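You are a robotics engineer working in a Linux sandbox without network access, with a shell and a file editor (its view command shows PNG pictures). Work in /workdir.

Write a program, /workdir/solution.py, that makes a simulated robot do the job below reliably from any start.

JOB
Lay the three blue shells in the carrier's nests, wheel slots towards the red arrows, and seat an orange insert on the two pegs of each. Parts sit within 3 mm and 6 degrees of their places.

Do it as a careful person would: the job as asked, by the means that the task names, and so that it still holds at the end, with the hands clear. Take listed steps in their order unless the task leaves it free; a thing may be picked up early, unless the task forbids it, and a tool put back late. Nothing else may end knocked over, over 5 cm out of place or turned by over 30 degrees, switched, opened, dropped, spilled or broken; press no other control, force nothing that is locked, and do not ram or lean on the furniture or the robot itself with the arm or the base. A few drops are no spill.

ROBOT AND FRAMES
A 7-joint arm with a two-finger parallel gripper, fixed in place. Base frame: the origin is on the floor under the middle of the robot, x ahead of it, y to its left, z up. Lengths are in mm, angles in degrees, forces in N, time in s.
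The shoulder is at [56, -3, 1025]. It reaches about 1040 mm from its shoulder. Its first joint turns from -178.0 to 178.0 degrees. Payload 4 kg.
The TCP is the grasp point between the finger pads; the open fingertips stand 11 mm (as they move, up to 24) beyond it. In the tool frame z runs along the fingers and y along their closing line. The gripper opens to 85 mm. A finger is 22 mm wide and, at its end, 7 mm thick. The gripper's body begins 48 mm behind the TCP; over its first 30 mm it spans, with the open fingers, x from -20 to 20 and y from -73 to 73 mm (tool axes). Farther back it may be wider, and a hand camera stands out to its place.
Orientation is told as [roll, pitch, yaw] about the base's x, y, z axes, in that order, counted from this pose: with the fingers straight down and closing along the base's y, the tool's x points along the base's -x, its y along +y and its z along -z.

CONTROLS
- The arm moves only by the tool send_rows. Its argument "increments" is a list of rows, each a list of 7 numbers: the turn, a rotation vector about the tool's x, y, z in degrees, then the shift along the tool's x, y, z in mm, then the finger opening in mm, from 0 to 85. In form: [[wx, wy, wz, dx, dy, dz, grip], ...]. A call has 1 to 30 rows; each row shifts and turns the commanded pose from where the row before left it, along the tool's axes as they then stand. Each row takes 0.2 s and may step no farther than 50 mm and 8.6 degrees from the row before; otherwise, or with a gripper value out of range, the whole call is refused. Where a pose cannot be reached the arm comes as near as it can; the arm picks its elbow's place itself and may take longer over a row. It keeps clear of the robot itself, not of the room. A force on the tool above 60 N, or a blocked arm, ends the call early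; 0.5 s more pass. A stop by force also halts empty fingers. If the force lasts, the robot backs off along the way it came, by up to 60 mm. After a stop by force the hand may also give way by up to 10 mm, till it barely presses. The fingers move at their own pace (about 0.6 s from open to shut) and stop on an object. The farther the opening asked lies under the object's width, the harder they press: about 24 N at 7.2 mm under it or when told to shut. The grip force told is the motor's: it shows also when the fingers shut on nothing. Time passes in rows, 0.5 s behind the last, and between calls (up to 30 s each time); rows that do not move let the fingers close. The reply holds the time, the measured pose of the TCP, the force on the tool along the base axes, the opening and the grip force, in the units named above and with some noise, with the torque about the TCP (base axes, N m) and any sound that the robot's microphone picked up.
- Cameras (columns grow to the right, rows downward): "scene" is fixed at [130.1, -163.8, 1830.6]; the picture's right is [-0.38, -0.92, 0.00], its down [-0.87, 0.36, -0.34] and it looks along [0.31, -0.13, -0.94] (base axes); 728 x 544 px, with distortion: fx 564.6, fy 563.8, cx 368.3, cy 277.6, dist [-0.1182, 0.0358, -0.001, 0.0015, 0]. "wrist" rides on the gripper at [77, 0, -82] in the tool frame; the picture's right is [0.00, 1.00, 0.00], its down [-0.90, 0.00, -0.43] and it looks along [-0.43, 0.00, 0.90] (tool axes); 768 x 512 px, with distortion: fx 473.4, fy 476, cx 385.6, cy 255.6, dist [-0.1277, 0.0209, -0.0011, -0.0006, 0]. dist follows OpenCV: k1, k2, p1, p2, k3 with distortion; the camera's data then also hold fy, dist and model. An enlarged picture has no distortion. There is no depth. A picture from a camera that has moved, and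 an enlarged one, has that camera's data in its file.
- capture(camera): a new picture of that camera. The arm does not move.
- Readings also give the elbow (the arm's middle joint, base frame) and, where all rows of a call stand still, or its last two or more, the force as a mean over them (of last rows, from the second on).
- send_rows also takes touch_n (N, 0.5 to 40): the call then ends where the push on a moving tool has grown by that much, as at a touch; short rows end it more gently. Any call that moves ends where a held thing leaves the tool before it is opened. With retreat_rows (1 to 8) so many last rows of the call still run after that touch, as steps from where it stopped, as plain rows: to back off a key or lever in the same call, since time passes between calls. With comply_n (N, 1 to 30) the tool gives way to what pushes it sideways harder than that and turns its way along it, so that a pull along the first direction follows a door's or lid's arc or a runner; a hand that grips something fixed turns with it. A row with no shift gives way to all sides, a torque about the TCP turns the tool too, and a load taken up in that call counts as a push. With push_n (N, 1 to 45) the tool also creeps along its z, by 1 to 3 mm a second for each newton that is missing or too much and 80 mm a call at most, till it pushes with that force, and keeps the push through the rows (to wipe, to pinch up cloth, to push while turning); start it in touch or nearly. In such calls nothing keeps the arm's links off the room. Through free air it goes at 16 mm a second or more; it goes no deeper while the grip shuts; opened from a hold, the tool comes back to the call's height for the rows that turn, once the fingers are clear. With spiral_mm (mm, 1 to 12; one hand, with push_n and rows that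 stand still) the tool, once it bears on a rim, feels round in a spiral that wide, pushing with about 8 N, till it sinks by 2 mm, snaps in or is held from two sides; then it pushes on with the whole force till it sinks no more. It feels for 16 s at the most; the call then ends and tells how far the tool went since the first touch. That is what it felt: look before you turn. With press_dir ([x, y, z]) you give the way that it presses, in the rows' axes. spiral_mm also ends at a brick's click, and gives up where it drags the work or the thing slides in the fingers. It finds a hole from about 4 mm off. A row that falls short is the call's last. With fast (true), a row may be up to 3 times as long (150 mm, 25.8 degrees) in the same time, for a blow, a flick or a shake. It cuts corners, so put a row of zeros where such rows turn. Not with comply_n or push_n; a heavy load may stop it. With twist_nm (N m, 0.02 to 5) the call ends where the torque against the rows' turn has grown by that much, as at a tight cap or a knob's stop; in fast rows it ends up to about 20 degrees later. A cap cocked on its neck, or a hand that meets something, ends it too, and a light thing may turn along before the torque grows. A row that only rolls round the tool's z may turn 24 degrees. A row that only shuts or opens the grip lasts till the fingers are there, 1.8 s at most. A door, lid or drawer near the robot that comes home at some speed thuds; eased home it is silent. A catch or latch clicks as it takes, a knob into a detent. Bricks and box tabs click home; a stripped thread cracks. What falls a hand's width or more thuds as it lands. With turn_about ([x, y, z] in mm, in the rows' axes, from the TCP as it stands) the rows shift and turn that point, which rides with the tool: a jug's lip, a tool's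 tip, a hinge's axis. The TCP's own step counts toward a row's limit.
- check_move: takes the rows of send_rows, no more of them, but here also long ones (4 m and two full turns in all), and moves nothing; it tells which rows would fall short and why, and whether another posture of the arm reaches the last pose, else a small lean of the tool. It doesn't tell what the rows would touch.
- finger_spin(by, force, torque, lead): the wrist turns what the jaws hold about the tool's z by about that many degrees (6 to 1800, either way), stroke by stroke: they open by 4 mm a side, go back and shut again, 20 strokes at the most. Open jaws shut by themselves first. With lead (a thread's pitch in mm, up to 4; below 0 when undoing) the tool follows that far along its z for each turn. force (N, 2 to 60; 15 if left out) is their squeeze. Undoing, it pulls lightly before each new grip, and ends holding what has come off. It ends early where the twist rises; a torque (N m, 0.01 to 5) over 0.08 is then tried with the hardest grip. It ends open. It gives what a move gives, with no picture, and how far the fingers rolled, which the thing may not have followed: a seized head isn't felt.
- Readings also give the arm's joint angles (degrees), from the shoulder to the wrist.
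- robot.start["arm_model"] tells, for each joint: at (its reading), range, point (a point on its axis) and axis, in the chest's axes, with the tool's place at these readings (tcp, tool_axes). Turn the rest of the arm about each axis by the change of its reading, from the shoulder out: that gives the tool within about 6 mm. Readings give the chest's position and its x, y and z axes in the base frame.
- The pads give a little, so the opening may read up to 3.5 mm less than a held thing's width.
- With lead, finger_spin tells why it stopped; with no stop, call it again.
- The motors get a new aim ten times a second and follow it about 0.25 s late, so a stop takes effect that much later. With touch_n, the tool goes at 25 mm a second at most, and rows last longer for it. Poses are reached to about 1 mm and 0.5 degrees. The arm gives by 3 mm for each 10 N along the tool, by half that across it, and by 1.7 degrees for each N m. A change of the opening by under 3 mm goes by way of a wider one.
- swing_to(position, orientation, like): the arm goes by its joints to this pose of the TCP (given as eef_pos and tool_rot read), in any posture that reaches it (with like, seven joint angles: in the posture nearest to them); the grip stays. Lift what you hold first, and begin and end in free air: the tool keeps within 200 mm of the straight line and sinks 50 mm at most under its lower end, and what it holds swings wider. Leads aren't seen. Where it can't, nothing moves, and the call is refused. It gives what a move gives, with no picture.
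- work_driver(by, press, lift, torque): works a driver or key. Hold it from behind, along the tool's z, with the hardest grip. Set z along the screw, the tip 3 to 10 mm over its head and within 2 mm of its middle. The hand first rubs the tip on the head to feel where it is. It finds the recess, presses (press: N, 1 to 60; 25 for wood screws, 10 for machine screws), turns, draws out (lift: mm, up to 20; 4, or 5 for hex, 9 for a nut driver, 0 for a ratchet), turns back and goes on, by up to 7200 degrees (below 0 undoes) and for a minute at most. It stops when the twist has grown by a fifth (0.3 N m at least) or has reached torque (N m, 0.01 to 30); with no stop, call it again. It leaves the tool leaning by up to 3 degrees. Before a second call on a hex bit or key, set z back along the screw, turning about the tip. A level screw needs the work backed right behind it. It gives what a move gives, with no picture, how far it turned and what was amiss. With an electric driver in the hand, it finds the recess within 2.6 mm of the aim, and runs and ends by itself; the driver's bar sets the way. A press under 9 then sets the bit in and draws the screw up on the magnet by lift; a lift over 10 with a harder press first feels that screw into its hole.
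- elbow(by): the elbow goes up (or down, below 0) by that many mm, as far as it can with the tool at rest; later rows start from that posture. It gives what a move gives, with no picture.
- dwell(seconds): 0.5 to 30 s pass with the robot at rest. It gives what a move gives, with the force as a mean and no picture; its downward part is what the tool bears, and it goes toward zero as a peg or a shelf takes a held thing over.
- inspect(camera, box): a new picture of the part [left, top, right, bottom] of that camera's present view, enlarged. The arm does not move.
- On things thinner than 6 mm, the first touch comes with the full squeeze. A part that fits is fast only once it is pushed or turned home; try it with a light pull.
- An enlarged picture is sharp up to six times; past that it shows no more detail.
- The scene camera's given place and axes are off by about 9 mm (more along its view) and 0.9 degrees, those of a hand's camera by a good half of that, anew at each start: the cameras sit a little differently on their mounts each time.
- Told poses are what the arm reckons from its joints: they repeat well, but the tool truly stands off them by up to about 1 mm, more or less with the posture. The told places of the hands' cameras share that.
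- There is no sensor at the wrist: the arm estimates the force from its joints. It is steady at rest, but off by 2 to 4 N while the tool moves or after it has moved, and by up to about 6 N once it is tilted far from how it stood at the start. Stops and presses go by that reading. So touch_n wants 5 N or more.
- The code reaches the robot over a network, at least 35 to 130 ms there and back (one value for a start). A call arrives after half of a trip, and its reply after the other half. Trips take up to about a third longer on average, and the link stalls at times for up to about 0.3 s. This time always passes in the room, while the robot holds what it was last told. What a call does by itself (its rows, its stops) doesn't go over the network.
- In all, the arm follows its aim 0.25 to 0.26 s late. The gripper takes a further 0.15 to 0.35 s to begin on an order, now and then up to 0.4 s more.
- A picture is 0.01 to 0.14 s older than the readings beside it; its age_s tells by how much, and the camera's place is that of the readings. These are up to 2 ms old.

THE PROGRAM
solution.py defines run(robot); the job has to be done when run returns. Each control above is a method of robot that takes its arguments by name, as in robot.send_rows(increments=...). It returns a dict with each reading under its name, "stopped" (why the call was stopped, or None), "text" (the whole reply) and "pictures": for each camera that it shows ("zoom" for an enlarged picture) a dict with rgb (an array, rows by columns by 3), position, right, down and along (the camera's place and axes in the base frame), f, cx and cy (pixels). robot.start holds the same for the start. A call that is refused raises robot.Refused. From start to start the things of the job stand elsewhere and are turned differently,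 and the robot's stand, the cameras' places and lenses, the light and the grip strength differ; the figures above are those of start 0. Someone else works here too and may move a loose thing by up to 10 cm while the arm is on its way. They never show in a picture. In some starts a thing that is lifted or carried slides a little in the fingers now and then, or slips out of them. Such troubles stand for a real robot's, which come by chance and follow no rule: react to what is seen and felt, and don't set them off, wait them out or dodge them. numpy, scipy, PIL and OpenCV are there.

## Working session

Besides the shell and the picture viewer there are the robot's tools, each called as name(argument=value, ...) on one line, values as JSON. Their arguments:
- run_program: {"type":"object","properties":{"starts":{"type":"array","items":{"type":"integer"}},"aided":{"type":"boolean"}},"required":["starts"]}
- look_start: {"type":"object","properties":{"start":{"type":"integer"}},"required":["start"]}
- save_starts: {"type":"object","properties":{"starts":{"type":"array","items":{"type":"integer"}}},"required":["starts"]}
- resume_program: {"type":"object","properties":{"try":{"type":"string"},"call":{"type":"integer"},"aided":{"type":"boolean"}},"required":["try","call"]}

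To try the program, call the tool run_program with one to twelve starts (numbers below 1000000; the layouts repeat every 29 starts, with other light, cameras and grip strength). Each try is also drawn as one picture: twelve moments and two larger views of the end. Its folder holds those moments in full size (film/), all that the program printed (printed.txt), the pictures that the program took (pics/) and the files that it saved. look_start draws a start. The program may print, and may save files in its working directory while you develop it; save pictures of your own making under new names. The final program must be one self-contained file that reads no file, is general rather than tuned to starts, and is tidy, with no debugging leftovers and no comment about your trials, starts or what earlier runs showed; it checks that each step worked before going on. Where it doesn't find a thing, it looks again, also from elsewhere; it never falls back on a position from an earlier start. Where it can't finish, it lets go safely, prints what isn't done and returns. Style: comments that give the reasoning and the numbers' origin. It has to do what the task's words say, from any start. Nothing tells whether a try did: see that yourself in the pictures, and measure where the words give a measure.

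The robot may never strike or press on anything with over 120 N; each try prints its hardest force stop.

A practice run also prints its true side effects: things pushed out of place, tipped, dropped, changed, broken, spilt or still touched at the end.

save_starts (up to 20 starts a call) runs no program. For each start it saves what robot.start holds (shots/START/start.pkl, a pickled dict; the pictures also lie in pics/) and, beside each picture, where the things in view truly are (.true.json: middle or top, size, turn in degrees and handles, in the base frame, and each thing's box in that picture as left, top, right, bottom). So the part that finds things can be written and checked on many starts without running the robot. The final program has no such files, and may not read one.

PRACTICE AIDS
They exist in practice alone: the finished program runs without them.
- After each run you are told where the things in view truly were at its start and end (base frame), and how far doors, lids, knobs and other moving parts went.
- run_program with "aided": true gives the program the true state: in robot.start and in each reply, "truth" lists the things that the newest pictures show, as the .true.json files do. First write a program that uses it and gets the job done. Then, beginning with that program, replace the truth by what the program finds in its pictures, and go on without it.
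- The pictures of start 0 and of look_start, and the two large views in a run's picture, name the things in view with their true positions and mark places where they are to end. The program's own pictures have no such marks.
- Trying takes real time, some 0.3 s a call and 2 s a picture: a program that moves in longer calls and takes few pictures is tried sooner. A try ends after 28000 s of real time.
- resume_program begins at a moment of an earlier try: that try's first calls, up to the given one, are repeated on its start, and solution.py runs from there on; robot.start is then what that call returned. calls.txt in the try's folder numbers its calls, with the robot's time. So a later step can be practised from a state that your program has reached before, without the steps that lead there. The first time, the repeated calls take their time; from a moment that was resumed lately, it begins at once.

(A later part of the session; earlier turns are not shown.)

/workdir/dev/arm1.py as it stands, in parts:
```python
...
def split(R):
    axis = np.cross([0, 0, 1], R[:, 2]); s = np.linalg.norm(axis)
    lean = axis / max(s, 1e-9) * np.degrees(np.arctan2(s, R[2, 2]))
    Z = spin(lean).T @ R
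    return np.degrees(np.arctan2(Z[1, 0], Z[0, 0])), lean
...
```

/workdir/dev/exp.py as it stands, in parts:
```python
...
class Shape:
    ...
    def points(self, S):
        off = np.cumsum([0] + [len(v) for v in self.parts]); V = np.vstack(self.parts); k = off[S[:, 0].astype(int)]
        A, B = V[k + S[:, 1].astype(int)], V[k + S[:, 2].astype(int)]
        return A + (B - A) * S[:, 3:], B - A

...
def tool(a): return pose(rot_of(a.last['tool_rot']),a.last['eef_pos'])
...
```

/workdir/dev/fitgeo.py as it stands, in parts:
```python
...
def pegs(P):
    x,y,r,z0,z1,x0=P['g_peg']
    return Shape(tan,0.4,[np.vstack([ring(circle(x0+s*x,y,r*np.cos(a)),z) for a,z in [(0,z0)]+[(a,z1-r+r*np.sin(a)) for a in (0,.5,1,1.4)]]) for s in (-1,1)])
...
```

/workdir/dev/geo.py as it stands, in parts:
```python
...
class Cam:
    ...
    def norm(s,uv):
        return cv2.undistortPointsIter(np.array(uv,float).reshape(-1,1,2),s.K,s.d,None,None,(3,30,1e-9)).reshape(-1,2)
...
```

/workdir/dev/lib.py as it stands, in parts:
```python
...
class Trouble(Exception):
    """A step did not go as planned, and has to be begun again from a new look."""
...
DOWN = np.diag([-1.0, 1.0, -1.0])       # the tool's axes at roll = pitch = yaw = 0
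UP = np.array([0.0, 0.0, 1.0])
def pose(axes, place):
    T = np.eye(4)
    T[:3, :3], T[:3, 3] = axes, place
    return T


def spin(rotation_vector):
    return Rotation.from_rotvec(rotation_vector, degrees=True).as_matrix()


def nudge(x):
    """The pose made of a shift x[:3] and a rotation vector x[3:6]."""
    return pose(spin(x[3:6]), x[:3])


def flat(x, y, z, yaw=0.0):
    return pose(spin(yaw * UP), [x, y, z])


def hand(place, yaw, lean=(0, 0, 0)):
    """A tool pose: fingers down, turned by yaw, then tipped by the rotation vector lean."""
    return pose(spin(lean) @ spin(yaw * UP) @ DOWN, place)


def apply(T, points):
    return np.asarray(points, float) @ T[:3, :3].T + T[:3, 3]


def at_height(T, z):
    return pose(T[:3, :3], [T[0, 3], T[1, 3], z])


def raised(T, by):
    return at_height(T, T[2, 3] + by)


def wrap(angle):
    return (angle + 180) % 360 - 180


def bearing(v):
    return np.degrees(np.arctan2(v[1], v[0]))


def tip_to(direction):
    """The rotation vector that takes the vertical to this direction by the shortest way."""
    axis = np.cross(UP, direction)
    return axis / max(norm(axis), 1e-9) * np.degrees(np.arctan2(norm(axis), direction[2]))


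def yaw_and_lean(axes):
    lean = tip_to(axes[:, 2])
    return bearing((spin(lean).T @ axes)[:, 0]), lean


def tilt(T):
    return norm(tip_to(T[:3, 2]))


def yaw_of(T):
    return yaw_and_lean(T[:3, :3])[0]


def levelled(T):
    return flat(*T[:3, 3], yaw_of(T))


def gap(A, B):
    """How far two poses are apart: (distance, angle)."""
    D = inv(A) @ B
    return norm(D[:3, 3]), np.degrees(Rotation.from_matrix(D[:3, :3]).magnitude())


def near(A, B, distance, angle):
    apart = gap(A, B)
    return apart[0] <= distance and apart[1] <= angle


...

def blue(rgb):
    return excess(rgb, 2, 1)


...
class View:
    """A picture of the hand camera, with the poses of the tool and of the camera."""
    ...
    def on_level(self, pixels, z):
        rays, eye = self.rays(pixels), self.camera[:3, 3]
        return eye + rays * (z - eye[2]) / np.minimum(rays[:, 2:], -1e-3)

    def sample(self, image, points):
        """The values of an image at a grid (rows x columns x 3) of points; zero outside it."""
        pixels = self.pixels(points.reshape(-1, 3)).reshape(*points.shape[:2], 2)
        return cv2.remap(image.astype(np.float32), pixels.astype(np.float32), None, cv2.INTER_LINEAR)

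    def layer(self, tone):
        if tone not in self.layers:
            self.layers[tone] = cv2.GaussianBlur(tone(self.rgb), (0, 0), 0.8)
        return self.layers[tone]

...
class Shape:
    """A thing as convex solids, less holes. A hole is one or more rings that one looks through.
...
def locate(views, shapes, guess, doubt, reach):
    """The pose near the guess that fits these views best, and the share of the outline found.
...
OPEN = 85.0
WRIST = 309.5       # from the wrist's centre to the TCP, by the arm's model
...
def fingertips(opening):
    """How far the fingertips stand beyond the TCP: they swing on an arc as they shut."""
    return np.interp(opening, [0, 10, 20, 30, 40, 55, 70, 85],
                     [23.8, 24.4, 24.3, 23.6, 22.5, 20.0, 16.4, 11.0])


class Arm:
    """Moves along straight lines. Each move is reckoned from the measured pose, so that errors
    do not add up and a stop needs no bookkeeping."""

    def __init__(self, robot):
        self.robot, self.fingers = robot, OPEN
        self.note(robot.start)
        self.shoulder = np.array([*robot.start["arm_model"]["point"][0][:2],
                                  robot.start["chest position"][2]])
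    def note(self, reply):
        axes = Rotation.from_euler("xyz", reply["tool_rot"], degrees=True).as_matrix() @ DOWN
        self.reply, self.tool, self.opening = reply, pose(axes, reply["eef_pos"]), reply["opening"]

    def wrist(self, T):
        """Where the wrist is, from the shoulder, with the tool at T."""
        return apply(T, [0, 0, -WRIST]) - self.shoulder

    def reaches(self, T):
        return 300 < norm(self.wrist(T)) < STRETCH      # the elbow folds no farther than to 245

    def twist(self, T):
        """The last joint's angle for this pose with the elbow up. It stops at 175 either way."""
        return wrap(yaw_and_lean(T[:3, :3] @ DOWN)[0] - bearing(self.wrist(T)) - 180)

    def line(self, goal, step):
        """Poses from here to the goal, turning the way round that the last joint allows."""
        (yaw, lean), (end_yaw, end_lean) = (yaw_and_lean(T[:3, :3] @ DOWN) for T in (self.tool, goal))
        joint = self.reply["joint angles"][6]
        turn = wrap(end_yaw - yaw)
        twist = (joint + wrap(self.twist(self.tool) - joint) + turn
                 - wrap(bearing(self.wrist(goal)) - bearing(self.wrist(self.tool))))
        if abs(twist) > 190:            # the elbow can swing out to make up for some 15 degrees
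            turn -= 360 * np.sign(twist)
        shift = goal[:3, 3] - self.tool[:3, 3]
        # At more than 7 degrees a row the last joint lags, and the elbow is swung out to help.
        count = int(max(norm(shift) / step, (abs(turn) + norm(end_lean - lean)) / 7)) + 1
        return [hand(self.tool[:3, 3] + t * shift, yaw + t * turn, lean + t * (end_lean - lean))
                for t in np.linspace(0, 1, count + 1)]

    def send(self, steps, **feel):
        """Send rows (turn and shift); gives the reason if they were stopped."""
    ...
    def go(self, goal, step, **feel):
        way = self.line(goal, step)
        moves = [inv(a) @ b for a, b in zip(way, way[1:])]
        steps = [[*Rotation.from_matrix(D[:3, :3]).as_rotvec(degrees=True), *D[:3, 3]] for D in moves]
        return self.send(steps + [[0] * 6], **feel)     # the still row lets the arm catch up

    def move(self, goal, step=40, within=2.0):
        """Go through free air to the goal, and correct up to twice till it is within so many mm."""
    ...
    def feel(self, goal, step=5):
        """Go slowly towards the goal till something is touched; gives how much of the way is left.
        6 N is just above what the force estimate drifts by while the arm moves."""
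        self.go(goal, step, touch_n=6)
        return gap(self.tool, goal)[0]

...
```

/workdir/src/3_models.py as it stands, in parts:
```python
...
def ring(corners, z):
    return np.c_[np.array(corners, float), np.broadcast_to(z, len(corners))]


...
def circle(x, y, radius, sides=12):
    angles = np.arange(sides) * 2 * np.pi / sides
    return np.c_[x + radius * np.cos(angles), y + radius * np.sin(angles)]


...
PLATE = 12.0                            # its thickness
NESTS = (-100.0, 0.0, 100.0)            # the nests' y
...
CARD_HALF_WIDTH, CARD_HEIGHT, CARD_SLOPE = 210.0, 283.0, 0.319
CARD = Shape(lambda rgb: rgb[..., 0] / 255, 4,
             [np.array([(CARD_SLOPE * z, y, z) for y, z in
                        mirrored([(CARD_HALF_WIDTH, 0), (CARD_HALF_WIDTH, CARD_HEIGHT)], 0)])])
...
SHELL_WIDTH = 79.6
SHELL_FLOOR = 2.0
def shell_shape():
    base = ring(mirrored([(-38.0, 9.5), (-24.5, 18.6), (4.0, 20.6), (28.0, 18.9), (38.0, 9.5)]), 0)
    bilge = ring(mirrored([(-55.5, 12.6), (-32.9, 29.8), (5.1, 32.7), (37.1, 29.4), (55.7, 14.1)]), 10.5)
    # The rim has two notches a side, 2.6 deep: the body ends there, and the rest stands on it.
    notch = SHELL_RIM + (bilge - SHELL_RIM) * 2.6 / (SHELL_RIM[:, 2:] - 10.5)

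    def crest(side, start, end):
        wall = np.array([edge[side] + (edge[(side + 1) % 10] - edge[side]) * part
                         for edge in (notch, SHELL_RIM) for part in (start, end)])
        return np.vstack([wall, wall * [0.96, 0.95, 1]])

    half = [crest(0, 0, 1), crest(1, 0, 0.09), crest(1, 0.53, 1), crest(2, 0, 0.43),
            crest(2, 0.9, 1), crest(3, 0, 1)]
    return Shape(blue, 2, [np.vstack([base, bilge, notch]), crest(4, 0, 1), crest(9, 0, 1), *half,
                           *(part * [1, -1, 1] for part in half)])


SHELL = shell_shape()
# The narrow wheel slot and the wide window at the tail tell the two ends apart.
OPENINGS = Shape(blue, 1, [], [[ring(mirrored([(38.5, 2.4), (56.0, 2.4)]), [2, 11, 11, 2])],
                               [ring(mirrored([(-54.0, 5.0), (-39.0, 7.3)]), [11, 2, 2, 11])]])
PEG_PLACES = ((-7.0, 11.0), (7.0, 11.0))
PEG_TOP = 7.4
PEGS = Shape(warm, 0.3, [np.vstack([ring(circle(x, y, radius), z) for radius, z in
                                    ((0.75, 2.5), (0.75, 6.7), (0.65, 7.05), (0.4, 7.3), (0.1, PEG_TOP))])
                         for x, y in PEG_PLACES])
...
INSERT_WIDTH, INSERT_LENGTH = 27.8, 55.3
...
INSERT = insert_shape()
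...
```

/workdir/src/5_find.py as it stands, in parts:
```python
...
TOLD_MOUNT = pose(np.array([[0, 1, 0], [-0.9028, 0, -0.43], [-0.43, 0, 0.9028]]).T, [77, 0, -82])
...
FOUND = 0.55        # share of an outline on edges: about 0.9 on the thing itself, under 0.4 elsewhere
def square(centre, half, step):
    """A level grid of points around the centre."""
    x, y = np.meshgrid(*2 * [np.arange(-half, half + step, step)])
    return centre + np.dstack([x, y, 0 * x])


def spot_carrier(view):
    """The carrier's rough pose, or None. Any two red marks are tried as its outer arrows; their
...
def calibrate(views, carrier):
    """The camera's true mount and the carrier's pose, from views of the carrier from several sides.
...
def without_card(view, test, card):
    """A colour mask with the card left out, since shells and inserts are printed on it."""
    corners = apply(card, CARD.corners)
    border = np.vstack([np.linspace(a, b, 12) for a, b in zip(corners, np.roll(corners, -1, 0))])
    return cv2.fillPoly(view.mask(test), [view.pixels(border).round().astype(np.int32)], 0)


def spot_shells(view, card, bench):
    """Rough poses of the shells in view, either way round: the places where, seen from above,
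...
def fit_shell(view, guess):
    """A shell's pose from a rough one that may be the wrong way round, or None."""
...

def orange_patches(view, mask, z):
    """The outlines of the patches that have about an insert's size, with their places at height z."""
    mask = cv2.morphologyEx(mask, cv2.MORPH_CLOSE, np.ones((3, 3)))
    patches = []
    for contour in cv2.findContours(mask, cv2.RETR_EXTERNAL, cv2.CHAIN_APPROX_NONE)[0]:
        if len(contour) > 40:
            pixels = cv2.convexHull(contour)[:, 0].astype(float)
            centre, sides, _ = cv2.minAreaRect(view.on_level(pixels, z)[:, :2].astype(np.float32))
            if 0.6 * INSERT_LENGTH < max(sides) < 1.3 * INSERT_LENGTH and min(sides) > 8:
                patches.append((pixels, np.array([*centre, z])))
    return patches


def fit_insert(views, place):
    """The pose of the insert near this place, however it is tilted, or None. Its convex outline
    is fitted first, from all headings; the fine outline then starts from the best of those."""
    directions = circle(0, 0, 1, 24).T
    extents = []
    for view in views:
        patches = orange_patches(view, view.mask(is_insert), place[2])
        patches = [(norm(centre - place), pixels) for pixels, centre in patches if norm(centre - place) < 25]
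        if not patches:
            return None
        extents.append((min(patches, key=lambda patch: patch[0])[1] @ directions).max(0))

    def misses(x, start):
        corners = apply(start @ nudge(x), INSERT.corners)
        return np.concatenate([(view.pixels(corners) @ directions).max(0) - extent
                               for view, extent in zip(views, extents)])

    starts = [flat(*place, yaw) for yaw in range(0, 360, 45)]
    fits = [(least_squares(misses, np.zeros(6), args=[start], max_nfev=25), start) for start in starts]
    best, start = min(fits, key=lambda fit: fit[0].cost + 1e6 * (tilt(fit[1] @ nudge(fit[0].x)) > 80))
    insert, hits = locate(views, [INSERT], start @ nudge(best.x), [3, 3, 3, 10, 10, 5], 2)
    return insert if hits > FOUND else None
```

run_program(starts=[0], aided=true)

```text
start 0: the program ran to its end; ended at 28 s after 34 calls; force stops 0; side effects: none; picture: runs/010_start0/film.png
truly, at the start (base frame, mm): blue mouse shell middle [452.0, -296.0, 774.0], turned -7.0 degrees; orange button insert middle [438.0, 156.0, 780.0], turned -82.0 degrees; blue mouse shell middle [476.0, -425.0, 774.0], turned 9.0 degrees; orange button insert middle [499.0, 150.0, 779.0], turned -97.0 degrees; blue mouse shell middle [458.0, -622.0, 774.0], turned 96.0 degrees; orange button insert middle [562.0, 160.0, 780.0], turned -89.0 degrees; shell carrier middle [505.0, -75.0, 769.0], turned -90.0 degrees
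truly, at the end (base frame, mm): blue mouse shell middle [452.0, -296.0, 774.0], turned -7.0 degrees; orange button insert middle [438.0, 156.0, 780.0], turned -82.0 degrees; blue mouse shell middle [476.0, -425.0, 774.0], turned 9.0 degrees; orange button insert middle [499.0, 150.0, 779.0], turned -97.0 degrees; blue mouse shell middle [458.0, -622.0, 774.0], turned 96.0 degrees; orange button insert middle [562.0, 160.0, 780.0], turned -89.0 degrees; shell carrier middle [505.0, -75.0, 769.0], turned -90.0 degrees; leaflet middle [677.0, -50.0, 902.0], turned -90.0 degrees; mouse shell middle [868.0, -11.0, 793.0], turned 107.0 degrees; scorched mouse shell middle [680.0, 250.0, 774.0], turned 62.0 degrees; mouse shell middle [898.0, -58.0, 808.0], turned 105.0 degrees; mouse shell middle [933.0, -82.0, 783.0], turned 80.0 degrees; mouse shell middle [895.0, 119.0, 777.0], turned 25.0 degrees; new scroll wheel middle [506.0, 370.0, 781.0], turned -90.0 degrees; mouse shell middle [930.0, 63.0, 797.0], turned 24.0 degrees
[480, -75, 850]
   move [-1.5 -0.9 -0.3] [ 0.1  0.2 -0.2]
   pic  [-1.96 -0.84 -0.08] [ 0.04  0.24 -0.3 ]
   still [-1.5 -0.5 -0.3] [ 0.2  0.3 -0.2]
   dwell [-1.5 -0.5 -0.3] [ 0.2  0.3 -0.2]
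   pic  [-1.83 -0.48 -0.05] [ 0.1   0.26 -0.27]
   corr [ 0.6  0.  -0.2] [-0.3  0.  -0.2]
   pic  [-0.06  0.13 -0.07] [-0.36  0.03 -0.23]
   corr [0.  0.4 0.1] [0.1 0.  0.1]
   pic  [-0.61  0.26  0.3 ] [ 0.   -0.08  0.03]
   corr [-0.1  0.2  0.4] [ 0.1 -0.1  0.1]
   pic  [-0.75  0.14  0.56] [ 0.02 -0.11  0.03]
[505, -75, 810]
   move [ 0.1 -0.3 -0.3] [ 0.1 -0.1  0.1]
   pic  [-0.53 -0.15 -0.12] [ 0.01 -0.09  0.02]
   still [ 0.  -0.3 -0.6] [ 0.1 -0.1  0.1]
   dwell [ 0.  -0.3 -0.6] [ 0.1 -0.1  0.1]
   pic  [-0.7  -0.14 -0.29] [ 0.01 -0.07  0.02]
   corr [ 0.  -0.4  0.4] [ 0.1 -0.1  0.1]
   pic  [-0.74 -0.38  0.67] [ 0.02 -0.1   0.03]
   corr [-0.6  0.6  0.4] [-0.1  0.4 -0.4]
   pic  [-1.06  0.83  0.6 ] [-0.19  0.37 -0.49]
   corr [ 0.6 -0.1 -0.3] [-0.4 -0.3  0.1]
   pic  [-0.08  0.02 -0.26] [-0.45 -0.27  0.02]
[505, -75, 803]
   move [ 0.2 -0.6  0. ] [ 0.1 -0.1  0.1]
   pic  [-0.17 -0.33 -0.05] [ 0.01 -0.12  0.01]
   still [ 0.3 -0.5 -0.3] [ 0.1 -0.1  0.1]
   dwell [ 0.2 -0.5 -0.2] [ 0.1 -0.1  0.1]
   pic  [-0.04 -0.23 -0.13] [ 0.01 -0.09  0.02]
   corr [-0.1  0.5 -0.1] [ 0.1 -0.1  0.1]
   pic  [-0.61  0.38 -0.2 ] [ 0.   -0.08  0.01]
   corr [-0.1  0.  -0.1] [-0.1  0.4  0.1]
   pic  [-0.42  0.17 -0.06] [-0.2  0.4  0. ]
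   corr [ 0.   0.2 -0.1] [ 0.1 -0.1 -0.4]
   pic  [-0.63  0.31 -0.22] [-0.03 -0.09 -0.5 ]
```

```bash
cd /workdir; python3 - <<'E'
p='src/3_models.py'; s=open(p).read()
s=s.replace("Shape(blue, 2,","Shape(shell_tone, 2,").replace("Shape(blue, 1,","Shape(shell_tone, 1,")
open(p,'w').write(s)
p='src/2_vision.py'; s=open(p).read()
s=s.replace('''def blue(rgb):''','''def shell_tone(rgb):
    """A difference, not a ratio: with a ratio the blurred edge of a light shell spreads outward."""
    return (rgb[..., 2] - rgb[..., 1]) / 255


def blue(rgb):''')
open(p,'w').write(s)
p='src/5_find.py'; s=open(p).read()
a=s.index('def orange_patches'); 
s=s[:a]+'''def orange_patches(view, mask, z):
    """Convex outlines of the patches that have about an insert's size, and their places at height z."""
    mask = cv2.morphologyEx(mask, cv2.MORPH_CLOSE, np.ones((3, 3)))
    patches = []
    for contour in cv2.findContours(mask, cv2.RETR_EXTERNAL, cv2.CHAIN_APPROX_NONE)[0]:
        if len(contour) < 40:
            continue
        pixels = cv2.convexHull(contour)[:, 0].astype(float)
        centre, sides, _ = cv2.minAreaRect(view.on_level(pixels, z)[:, :2].astype(np.float32))
        if 0.6 * INSERT_LENGTH < max(sides) < 1.3 * INSERT_LENGTH and min(sides) > 8:
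            inside = cv2.fillPoly(0 * mask, [contour], 1)
            around = cv2.dilate(inside, np.ones((9, 9))) - inside
            tone = view.layer(orange)
            # A brown floor comes close to the colour, but does not stand out from what is round it.
            if np.median(tone[inside * mask > 0]) > np.median(tone[around > 0]) + 0.08:
                patches.append((pixels, np.array([*centre, z])))
    return patches


def fit_insert(views, place):
    """The pose of the insert near this place, however it is tilted, or None. Its convex outline is
    fitted to all views, from all headings; two views settle which way it tilts. The fine outline
    is then fitted to the last view alone, since the arm's poses differ by more than it is exact."""
    directions = circle(0, 0, 1, 24).T
    extents = []
    for view in views:
        patches = orange_patches(view, view.mask(is_insert), place[2])
        pixels, centre = min(patches, key=lambda patch: norm(patch[1] - place), default=(None, np.inf))
        if norm(centre - place) > 25:
            return None
        extents.append((pixels @ directions).max(0))

    def misses(x, start):
        corners = apply(start @ nudge(x), INSERT.corners)
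        return np.concatenate([(view.pixels(corners) @ directions).max(0) - extent
                               for view, extent in zip(views, extents)])

    fits = []
    for start in (flat(*place, yaw) for yaw in range(0, 360, 45)):
        fit = least_squares(misses, np.zeros(6), args=[start], max_nfev=25)
        rough = start @ nudge(fit.x)
        fits.append((tilt(rough) > 80, fit.cost, rough))
    rough = min(fits, key=lambda fit: fit[:2])[2]
    insert, hits = locate(views[-1:], [INSERT], rough, [3, 3, 3, 10, 10, 5], 2.5)
    return insert if hits > FOUND else None


'''
open(p,'w').write(s)
p='src/4_arm.py'; s=open(p).read()
s=s.replace('''def line(self, goal, step):''','''def line(self, goal, step=40):''')
s=s.replace('''class Arm:''','''def hand_corners(opening):
    """The outermost points of fingers, knuckles, camera and wrist, in the tool's frame."""
    knuckle = np.interp(opening, [0, 38, OPEN], [63, 63, 73])
    boxes = [(-11, 11, opening / 2 + 7, [fingertips(opening)]), (-20, 20, knuckle, [-48, -78]),
             (60, 95, 22, [-65, -100]), (-46, 80, 46, [-150, -WRIST])]
    return np.array([(x, y, z) for back, front, half, heights in boxes
                     for x in (back, front) for y in (-half, half) for z in heights])


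class Arm:''')
open(p,'w').write(s)
E
cat > src/6_job.py <<'E'
# ------------------------------------------------------------------------------------ the job

CARRY = 88.0        # TCP over the bench: a held shell then passes 17 above those in the nests
SHELL_GRIP = (6.0, 0.0, 31.0)       # at its widest, with the pads 8 down over the rim
INSERT_OPENING = 38.0               # 5 to spare on each side
# Walls at which a shell can be pinched: a point on the rim, the way the wall faces, its lean.
WALLS = [((-62.4, 0, 21.5), 180, 35), ((62.4, 0, 19.5), 0, 35)] + [
    ((x, side * y, z), side * facing, lean) for side in (-1, 1) for (x, y, z), facing, lean in
    (((-49.8, 23.0, 24.0), 130, 25), ((6.0, 38.7, 28.5), 90, 22), ((52.6, 22.7, 22.5), 46, 25))]
# Where to look for parts, as y in the carrier's frame; one view covers some 300 to each side.
SHELL_VIEWS = (-380, -650, 300)
INSERT_VIEWS = (200, -100, 450, -400)
ROUNDS = 30         # six parts take six to ten rounds; the rest is for mishaps


class Job:
    def __init__(self, robot):
        self.robot, self.arm = robot, Arm(robot)
        self.mount, self.carrier, self.card, self.bench = TOLD_MOUNT, None, None, None
        self.shells = {}        # by nest: the pose of a shell that was seen to lie right in it
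        self.seated = set()     # the nests whose insert was seen to be seated
        self.taken_at = None    # while a part is held: the tool's pose and opening when it took it

    # ---- looking

    def look(self):
        return View(self.robot.capture(camera="wrist")["pictures"]["wrist"], self.arm.tool, self.mount)

    def zoom(self, points, margin):
        """An enlarged view of these points, with a margin in mm around them."""
        whole = View(self.robot.start["pictures"]["wrist"], self.arm.tool, self.mount)
        pixels, size = whole.pixels(points), np.array(whole.rgb.shape[1::-1])
        border = margin * whole.focal[0] / norm(points[0] - whole.camera[:3, 3])
        low = np.clip(pixels.min(0) - border, 0, size - 32)
        high = np.clip(pixels.max(0) + border, low + 32, size)
        reply = self.robot.inspect(camera="wrist", box=[int(edge) for edge in (*low, *high)])
        return View(reply["pictures"]["zoom"], self.arm.tool, self.mount)

    def track(self, shape, guess, reach, name):
        """Measure a part closely where it is expected; it must be there, within the reach."""
        view = self.zoom(apply(guess, shape.corners), reach + 3)
        found, hits = locate([view], [shape], guess, [5, 5, 5, 8, 8, 5], reach)
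        if hits < FOUND:
            raise Trouble(f"the {name} is not where it was")
        return found

    def vantage(self, target, yaw):
        """A pose that points the fingers at the target, from above shoulder height and from near
        enough to stay clear of the card. The camera is on the far side: that is mid-range for
        the last joint, and the fingers hide nothing but the floor."""
        out = (target - self.arm.shoulder) * [1, 1, 0]
        place = self.arm.shoulder + out * min(1, 440 / norm(out)) + 85 * UP
        return hand(place, yaw + 180, tip_to(place - target))

    def overview(self, y):
        self.travel(self.vantage(apply(self.carrier, [80, y, 0]), yaw_of(self.carrier)))
        return self.look()

    def free_spot(self, view, wish, radius):
        """The place nearest to the wish where there is bare mat, and room for the hand."""
        step = 4
        grid = square(np.array([*wish[:2], self.bench]), 300, step)
        bare = view.sample(cv2.medianBlur(view.mask(is_mat), 5), grid) > 0.5
        room = cv2.distanceTransform(np.pad(bare, 1).astype(np.uint8), cv2.DIST_L2, 5)[1:-1, 1:-1]
        for spot in sorted(grid[room * step > radius], key=lambda spot: norm(spot - wish)):
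            if self.arm.reaches(hand(spot + [0, 0, CARRY + 50], 0)) and all(
                    self.clearance(hand(spot + 25 * UP, yaw)) > 10 for yaw in range(0, 360, 90)):
                return spot
        raise Trouble("there is no free place on the bench")

    # ---- moving

    def clearance(self, T, opening=OPEN):
        """How far the hand at T stays in front of, beside or above the card."""
        x, y, z = apply(inv(self.card) @ T, hand_corners(opening)).T
        return np.max([(CARD_SLOPE * z - x) / np.hypot(1, CARD_SLOPE), abs(y) - CARD_HALF_WIDTH,
                       z - CARD_HEIGHT], 0).min()

    def lifted(self, T):
        return at_height(T, max(T[2, 3], self.bench + CARRY))

    def travel(self, goal):
        """Up to carrying height, across, and down to the goal. Where the straight way across comes
        near the card, it leads through the lane 130 before it, where the hand can turn freely."""
        step = 40 if self.taken_at is None else 25
        if self.arm.tool[2, 3] < self.bench + CARRY - 3:
            self.arm.move(self.lifted(self.arm.tool), 15)
        over = self.lifted(goal)
        if min(self.clearance(T, self.arm.opening) for T in self.arm.line(over)) < 12:
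            for end in (self.arm.tool, over):
                back = max(0, (inv(self.card) @ end)[0, 3] + 130)
                self.arm.move(pose(end[:3, :3], end[:3, 3] - back * self.card[:3, 0]), step)
        self.arm.move(over, step)
        if goal[2, 3] < over[2, 3]:
            self.arm.move(goal, 15)

    def way_round(self, part, grip, opening, yaw=0, target=None):
        """Of the two ways round to take a part, the one that keeps the hand off the card and the
        last joint farthest from its stops, also at the target. Gives the tool's pose on the part."""
        def cost(on_part):
            poses = [T @ on_part for T in (part, target) if T is not None]
            return max(abs(self.arm.twist(T)) - 100 * min(0, self.clearance(T, opening) - 5) for T in poses)
        return min((hand(grip, yaw + turn) for turn in (0, 180)), key=cost)

    def take(self, thinnest, thickest):
        """Shut the fingers; their opening tells whether they have the part as planned."""
        before = self.arm.fingers
        if not thinnest < self.arm.grip(0) < thickest:
            self.arm.grip(before)
            raise Trouble("the fingers did not close on the part as they should")
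        self.taken_at = self.arm.tool, before

    def release(self, opening):
        self.arm.grip(opening)
        self.taken_at = None

    def set_down(self, goal, opening):
        """Lower the held part till it touches, which must be at about the goal, and let it go."""
        self.arm.move(raised(goal, 12), 10, within=1)
        if self.arm.feel(raised(goal, -4), 2) > 10:
            raise Trouble("something lies under the part")
        self.release(opening)

    def recover(self):
        """After a mishap: put back what is still held, on the place that it left free, and rise."""
        if self.taken_at is not None:
            place, opening = self.taken_at
            if self.arm.grip(0) > 1:
                self.travel(raised(place, 25))
                self.arm.feel(place, 2)
            self.release(opening)
        if self.bench is not None:
            self.arm.move(self.lifted(raised(self.arm.tool, 20)), 15)

    # ---- the carrier

    def find_carrier(self):
        arm = self.arm
        # Straight up is safe from any start. The swing then gives the elbow-up posture, high enough
        # to stay over the card even where it sinks by its 50.
        arm.move(at_height(arm.tool, arm.shoulder[2] + 125))
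        heading = float(bearing(arm.wrist(arm.tool)))
        ahead = flat(*arm.shoulder, heading)
        arm.note(self.robot.swing_to(position=apply(ahead, [400, 0, 125]).tolist(),
                                     orientation=[0, 0, wrap(heading + 180)],
                                     like=[heading, 15, 0, 70, 0, 95, 0]))
        for turn in (0, 35, 70, 35, 0, -35, -70):       # a view is some 70 degrees wide
            target = apply(ahead @ flat(0, 0, 0, turn), [580, 0, -260])
            arm.move(self.vantage(target, heading + turn))
            carrier = spot_carrier(self.look())
            if carrier is not None:
                break
        else:
            raise Trouble("the carrier was not found")
        # One tilted view from above and three upright ones from different sides fix the camera.
        arm.move(self.vantage(apply(carrier, [80, 0, 0]), yaw_of(carrier)))
        views = [self.look()]
        for x, y, z, yaw in ((-30, -40, 170, 90), (-20, 0, 200, 180), (-30, 40, 170, 270)):
            arm.move(carrier @ hand([x, y, z], yaw))
            views.append(self.look())
        self.mount, carrier = calibrate(views, carrier)
        views[0].camera = views[0].tool @ self.mount
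        behind = carrier @ flat(95, 0, -PLATE)      # the card stands just behind the plate's edge
        self.card, _ = locate(views[:1], [CARD], behind, [20, 40, 0, 0, 0, 5], 45)
        self.carrier, self.bench = carrier, carrier[2, 3] - PLATE

    def nest(self, y):
        return self.carrier @ flat(0, y, 0)

    def nest_of(self, shell):
        """The nest in which this shell lies right, or None. The job allows 3 mm and 6 degrees."""
        return next((y for y in NESTS if near(shell, self.nest(y), 2.5, 3)), None)

    # ---- shells

    def shells_in(self, view, choose=lambda place: True):
        """The shells wholly in this view, measured one by one, those nearest to the carrier first."""
        guesses = spot_shells(view, self.card, self.bench)
        for guess in sorted(guesses, key=lambda guess: gap(guess, self.carrier)[0]):
            corners = apply(guess, SHELL.corners)
            pixels = view.pixels(corners)
            if choose(guess[:3, 3]) and np.all((pixels > 0) & (pixels < view.rgb.shape[1::-1])):
                shell = fit_shell(self.zoom(corners, 20), guess)
                if shell is not None:
                    yield shell

    def on_carrier(self, place):
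        x, y, _ = apply(inv(self.carrier), place)
        return abs(x) < 130 and abs(y) < 185        # any nearer, and a shell would overlap a nest

    def shell_round(self):
        """See which nests are filled, and bring one more shell, if any is missing, a step on."""
        view = self.overview(0)
        found = list(self.shells_in(view, self.on_carrier))
        self.shells = {self.nest_of(shell): shell for shell in found if self.nest_of(shell) is not None}
        self.seated &= set(self.shells)
        if len(self.shells) == len(NESTS):
            return
        shell = next((shell for shell in found if self.nest_of(shell) is None), None)
        for y in SHELL_VIEWS:
            if shell is None:
                view = self.overview(y)
                shell = next(self.shells_in(view, lambda place: not self.on_carrier(place)), None)
        if shell is None:
            raise Trouble("no loose shell was found")
        if self.arm.reaches(self.lifted(shell @ hand(SHELL_GRIP, 0))):
            self.lay_shell(shell, max(set(NESTS) - set(self.shells)))
        else:
            self.fetch_shell(shell, view)

    def lay_shell(self, shell, y):
        """Take a shell across its width and lay it in a nest."""
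        arm, nest = self.arm, self.nest(y)
        on_shell = self.way_round(shell, SHELL_GRIP, OPEN, target=nest)
        arm.grip(OPEN)
        self.travel(shell @ flat(0, 0, 25) @ on_shell)
        shell = self.track(SHELL, shell, 8, "shell")
        arm.move(shell @ flat(0, 0, 14) @ on_shell, 10, within=1)     # only 2.7 to spare on each side
        if arm.feel(shell @ on_shell, 3) > 3:
            raise Trouble("the fingers met the shell's rim")
        self.take(SHELL_WIDTH - 4, SHELL_WIDTH + 3)
        self.travel(self.lifted(nest @ on_shell))
        held = self.track(SHELL, arm.tool @ inv(on_shell), 15, "held shell")
        self.set_down(nest @ inv(held) @ arm.tool, OPEN)

    def fetch_shell(self, shell, view):
        """Bring a shell that is too far for an upright hand nearer. Pinching the wall that faces
        the robot leans the hand outward, which adds some 150 to its reach."""
        arm = self.arm
        home = (arm.shoulder - shell[:3, 3]) * [1, 1, 0]
        rim, facing, lean = min(WALLS, key=lambda wall: abs(wrap(yaw_of(shell) + wall[1] - bearing(home))))
        back = spin(facing * UP) @ spin([0, lean, 0]) @ UP
        place = rim + back * (fingertips(0) - 8)        # the pads take the top 8 of the wall
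        on_shell = max((hand(place, facing + turn, tip_to(back)) for turn in (-90, 90)),
                       key=lambda T: min(self.clearance(shell @ T), 40) - abs(arm.twist(shell @ T)) / 10)
        # At 620 from the shoulder both the leaning and the upright hand are well within reach.
        spot = self.free_spot(view, arm.shoulder - home * 620 / norm(home), 78)
        self.travel(shell @ on_shell @ flat(0, 0, -50))
        shell = self.track(SHELL, shell, 8, "shell")
        arm.grip(20)
        arm.move(shell @ on_shell @ flat(0, 0, -15), 10)
        if arm.feel(shell @ on_shell, 3) > 4:
            raise Trouble("the fingers met the shell's rim")
        self.take(0.8, 7)
        goal = pose(arm.tool[:3, :3], arm.tool[:3, 3] + (spot - shell[:3, 3]) * [1, 1, 0])
        self.travel(self.lifted(goal))
        arm.move(raised(goal, 30), 10)
        arm.feel(raised(goal, -4), 3)       # it may hang a little askew, so the height says nothing
        self.release(16)
        arm.move(arm.tool @ flat(0, 0, -40), 10)

    # ---- inserts

    def insert_round(self):
        """Find a loose insert, and seat it or, if it lies askew, lay it flat."""
        for y in INSERT_VIEWS:
            view = self.overview(y)
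            patches = orange_patches(view, without_card(view, is_insert, self.card), self.bench + 15)
            for place in sorted((place for _, place in patches), key=lambda p: norm(p - self.arm.shoulder)):
                if any(norm(place - self.shells[nest][:3, 3]) < 10 for nest in self.seated):
                    continue
                first = self.zoom(square(place, 35, 70).reshape(-1, 3), 5)
                insert = fit_insert([first], place)
                if insert is not None:
                    return self.handle_insert(insert, first, view)
        raise Trouble("no loose insert was found")

    def handle_insert(self, insert, first, overview):
        y = min(set(NESTS) - self.seated)
        # The fingertips end just above its underside: they must neither meet what it lies on nor,
        # later, the shell's floor sooner than need be.
        grip = (0, 0, fingertips(INSERT_WIDTH) + 0.5)
        on_insert = self.way_round(levelled(insert), grip, INSERT_OPENING, target=self.shells[y])
        self.arm.grip(INSERT_OPENING)
        self.travel(raised(levelled(insert) @ on_insert, 40))
        insert = fit_insert([first, self.zoom(apply(insert, INSERT.corners), 15)], insert[:3, 3])
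        if insert is None:
            raise Trouble("the insert is not where it was")
        if tilt(insert) > 8:
            return self.lay_flat(insert, overview)
        goal = levelled(insert) @ on_insert
        self.arm.move(raised(goal, 10), 10, within=1)
        if self.arm.feel(goal, 2) > 2:
            raise Trouble("the fingers did not get down to the insert")
        self.arm.move(goal, 2, within=0.5)
        self.take(INSERT_WIDTH - 3.5, INSERT_WIDTH + 2)
        self.seat(on_insert, y)

    def lay_flat(self, insert, overview):
        """An insert that leans on something has that thing under one of its long sides. So take it
        by its two ends, and lay it on the mat, where it can be taken properly."""
        arm = self.arm
        spot = self.free_spot(overview, insert[:3, 3], 50)
        ends = apply(insert, [(-INSERT_LENGTH / 2, -6, 1), (INSERT_LENGTH / 2, -6, 1)])
        span = norm((ends[1] - ends[0])[:2])
        between = flat(*ends.mean(0)[:2], ends[:, 2].min(), bearing(ends[1] - ends[0]))
        goal = between @ self.way_round(between, (0, 0, fingertips(span) + 1.5), span + 10, yaw=90)
        self.travel(raised(goal, 40))
        arm.grip(span + 10)
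        self.track(INSERT, insert, 3, "insert")
        arm.move(raised(goal, 25), 10, within=1)
        if arm.feel(goal, 2) > 2:
            raise Trouble("the fingers did not get down to the insert")
        arm.move(raised(goal, -2.5), 2, within=0.5)
        self.take(span - 6, INSERT_LENGTH + 2)
        goal = pose(goal[:3, :3], spot + fingertips(span) * UP)
        self.travel(self.lifted(goal))
        arm.move(raised(goal, 25), 10)
        arm.feel(raised(goal, -3), 2)
        self.release(INSERT_LENGTH + 12)

    def seat(self, on_insert, y):
        """Put the held insert's holes over the pegs, and slide it down them."""
        arm, shell = self.arm, self.shells[y]
        floor = flat(0, 0, SHELL_FLOOR)
        # From 45 up and 25 to the side, the camera sees the pegs past the insert.
        self.travel(raised(shell @ floor @ on_insert, 45) @ flat(-25, 0, 0))
        shell = self.track(SHELL, shell, 4, "shell")
        view = self.zoom(apply(shell, PEGS.corners), 12)
        shell, hits = locate([view], [PEGS], shell, [1, 1, 0, 0, 0, 0.1], 1.5)
        if hits < 0.4:      # a glint behind a peg takes part of its outline
            raise Trouble("the pegs are not to be seen")
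        held = inv(arm.tool) @ self.track(INSERT, arm.tool @ inv(on_insert), 6, "held insert")
        for _ in range(3):
            arm.move(shell @ floor @ flat(0, 0, 10) @ inv(held), 10, within=1)
            held = inv(arm.tool) @ self.track(INSERT, arm.tool @ held, 3, "held insert")
            goal = shell @ floor @ inv(held)
            arm.move(raised(goal, 7.5), 2, within=0.3)
            if arm.feel(goal, 1) > 3.8:
                arm.send([[0] * 6] * 4, push_n=10, spiral_mm=2)
            held = inv(arm.tool) @ self.track(INSERT, arm.tool @ held, 3, "held insert")
            holes = apply(inv(shell) @ arm.tool @ held, ring(PEG_PLACES, 0))
            if holes[:, 2].max() < PEG_TOP - 1.3 and abs(holes[:, :2] - PEG_PLACES).max() < 1:
                self.release(34)
                return self.check(y)
        raise Trouble("the insert did not go onto the pegs")

    def check(self, y):
        """Look closely at a nest, and note whether its shell lies right and its insert is seated."""
        self.seated.discard(y)
        shell = self.shells.pop(y)
        self.travel(shell @ hand([-25, 0, CARRY - PLATE], 180))
        shell = self.track(SHELL, shell, 4, "shell")
        if self.nest_of(shell) == y:
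            self.shells[y] = shell
            seat = shell @ flat(0, 0, SHELL_FLOOR)
            if near(self.track(INSERT, seat, 3, "seated insert"), seat, 1.2, 3):
                self.seated.add(y)

    # ---- all together

    def round(self):
        """One step of the job; gives True once all of it is done and has been checked again."""
        if self.carrier is None:
            self.find_carrier()
        elif len(self.shells) < len(NESTS):
            self.shell_round()
        elif len(self.seated) < len(NESTS):
            self.insert_round()
        else:
            for y in NESTS:
                self.check(y)
            return len(self.seated) == len(NESTS)
        return False

    def attempt(self, step):
        try:
            return step()
        except (Trouble, self.robot.Refused) as trouble:
            print(f"Setback: {trouble}")
            if step != self.recover:
                self.attempt(self.recover)
            return False


def run(robot):
    job = Job(robot)
    done = any(job.attempt(job.round) for _ in range(ROUNDS))
    job.attempt(job.recover)
    if done:
        print("Done: three shells lie in the nests, each with an insert seated on its pegs.")
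    else:
        print(f"Not done: {len(NESTS) - len(job.shells)} of the shells are not known to lie in their nests, "
              f"and {len(NESTS) - len(job.seated)} of the inserts are not known to be seated.")
E
cat > dev/debug.py <<'E'


# ==== development logging
import sys as _sys, pickle as _pk, functools as _ft
_log=open('log.txt','w'); _J=[None]
def _sh(T):
    if T is None: return None
    if isinstance(T,np.ndarray) and T.shape==(4,4):
        C=_J[0].carrier if _J[0] is not None and _J[0].carrier is not None else np.eye(4); T=inv(C)@T
        if T[2,2]<0: T=T@pose(DOWN,[0,0,0])
        y,l=yaw_and_lean(T[:3,:3]); return '(%.1f %.1f %.1f y%.1f t%.1f,%.1f)'%(*T[:3,3],y,l[0],l[1])
    if isinstance(T,np.ndarray): return str(T.round(1).tolist())
    if isinstance(T,(tuple,list)): return '['+' '.join(str(_sh(t)) for t in T)+']'
    if isinstance(T,float): return '%.2f'%T
    if isinstance(T,View): return 'v%s'%getattr(T,'n','')
    if isinstance(T,Shape): return [k for k,v in globals().items() if v is T][0]
    if isinstance(T,(Job,Arm)): return ''
    return T
def _p(*a): print(*a,file=_log,flush=True)
def _wrap(o,n,pre=False,state=False):
    f=getattr(o,n)
    @_ft.wraps(f)
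    def g(*a,**k):
        if pre: _p('>>',n,*map(_sh,a))
        try: r=f(*a,**k)
        except Trouble as e:
            if not hasattr(e,'seen'): e.seen=1; _p('!!',n,e)
            raise
        if state:
            A=a[0]; R=A.reply; _p('     ',n,*map(_sh,a[1:] if n!='send' else []),k or '','->',_sh(r) if not isinstance(r,str) else r[:90],_sh(A.tool),'op',R['opening'],'F',R['ft_force'],'t',R['time'],np.round(R['joint angles']).astype(int).tolist())
        elif not pre: _p('   ',n,*map(_sh,a[:3]),'->',_sh(r))
        return r
    setattr(o,n,g)
class _G:
    def __getattr__(s,n): return globals()[n]
    def __setattr__(s,n,v): globals()[n]=v
for _n in ('locate','fit_insert','spot_shells','spot_carrier'): _wrap(_G(),_n)
for _n in ('move','feel','grip'): _wrap(Arm,_n,state=True)
for _n in ('find_carrier','shell_round','lay_shell','fetch_shell','insert_round','handle_insert','lay_flat','seat','check','recover','set_down','take','press_home','tidy'):
    if hasattr(Job,_n): _wrap(Job,_n,pre=True)
_wrap(Job,'free_spot')
_send=Arm.send
def _send2(s,steps,**k):
    r=_send(s,steps,**k)
    if 'push_n' in k: _p('      push',k,_sh(s.tool),s.reply['ft_force'],r,[l for l in s.reply['text'].split('\n') if ':' not in l[:16]])
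    return r
Arm.send=_send2
_solve=solve
def solve(a,b,c):
    x,h=_solve(a,b,c)
    if len(b)>6: _p('    cal',x.round(2).tolist(),np.round(h,2).tolist())
    return x,h
_N=[0]
for _n in ('look','zoom'):
    def _mk(f):
        def g(s,*a):
            v=f(s,*a); _N[0]+=1; v.n=_N[0]
            _pk.dump(dict(jpg=cv2.imencode('.png',v.rgb.astype(np.uint8))[1],tool=v.tool,camera=v.camera,focal=v.focal,centre=v.centre,dist=v.dist,carrier=s.carrier,card=s.card),open('v%03d.pkl'%v.n,'wb')); return v
        return g
    setattr(Job,_n,_mk(getattr(Job,_n)))
_init=Job.__init__
def _init2(s,r): _init(s,r); _J[0]=s
Job.__init__=_init2
E
cat > build.sh <<'E'
#!/bin/sh
cd /workdir; cat src/[1-6]*.py > dev/lib.py
if [ "$1" = final ]; then cp dev/lib.py solution.py; else cat dev/lib.py dev/debug.py $1 > solution.py; fi
python3 -m py_compile solution.py
E
chmod +x build.sh; ./build.sh
```

```text
(no output)
```

run_program(starts=[0])

```text
start 0: the program ran to its end; ended at 628 s after 516 calls; force stops 0; side effects: none; picture: runs/011_start0/film.png
truly, at the start (base frame, mm): blue mouse shell middle [452.0, -296.0, 774.0], turned -7.0 degrees; orange button insert middle [438.0, 156.0, 780.0], turned -82.0 degrees; blue mouse shell middle [476.0, -425.0, 774.0], turned 9.0 degrees; orange button insert middle [499.0, 150.0, 779.0], turned -97.0 degrees; blue mouse shell middle [458.0, -622.0, 774.0], turned 96.0 degrees; orange button insert middle [562.0, 160.0, 780.0], turned -89.0 degrees; shell carrier middle [505.0, -75.0, 769.0], turned -90.0 degrees
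truly, at the end (base frame, mm): blue mouse shell middle [504.0, 25.0, 786.0], turned 0.0 degrees; orange button insert middle [438.0, 156.0, 780.0], turned -82.0 degrees; blue mouse shell middle [476.0, -425.0, 774.0], turned 9.0 degrees; orange button insert middle [499.0, 150.0, 779.0], turned -97.0 degrees; blue mouse shell middle [458.0, -622.0, 774.0], turned 96.0 degrees; orange button insert middle [562.0, 160.0, 780.0], turned -89.0 degrees; shell carrier middle [505.0, -75.0, 769.0], turned -90.0 degrees; leaflet middle [677.0, -50.0, 902.0], turned -90.0 degrees; scorched mouse shell middle [680.0, 250.0, 774.0], turned 62.0 degrees; new scroll wheel middle [506.0, 370.0, 781.0], turned -90.0 degrees; mouse shell middle [868.0, -11.0, 793.0], turned 107.0 degrees; mouse shell middle [898.0, -58.0, 808.0], turned 105.0 degrees; mouse shell middle [895.0, 119.0, 777.0], turned 25.0 degrees; mouse shell middle [930.0, 63.0, 797.0], turned 24.0 degrees; mouse shell middle [933.0, -82.0, 783.0], turned 80.0 degrees
Not done: 3 of the shells are not known to lie in their nests, and 3 of the inserts are not known to be seated.
```

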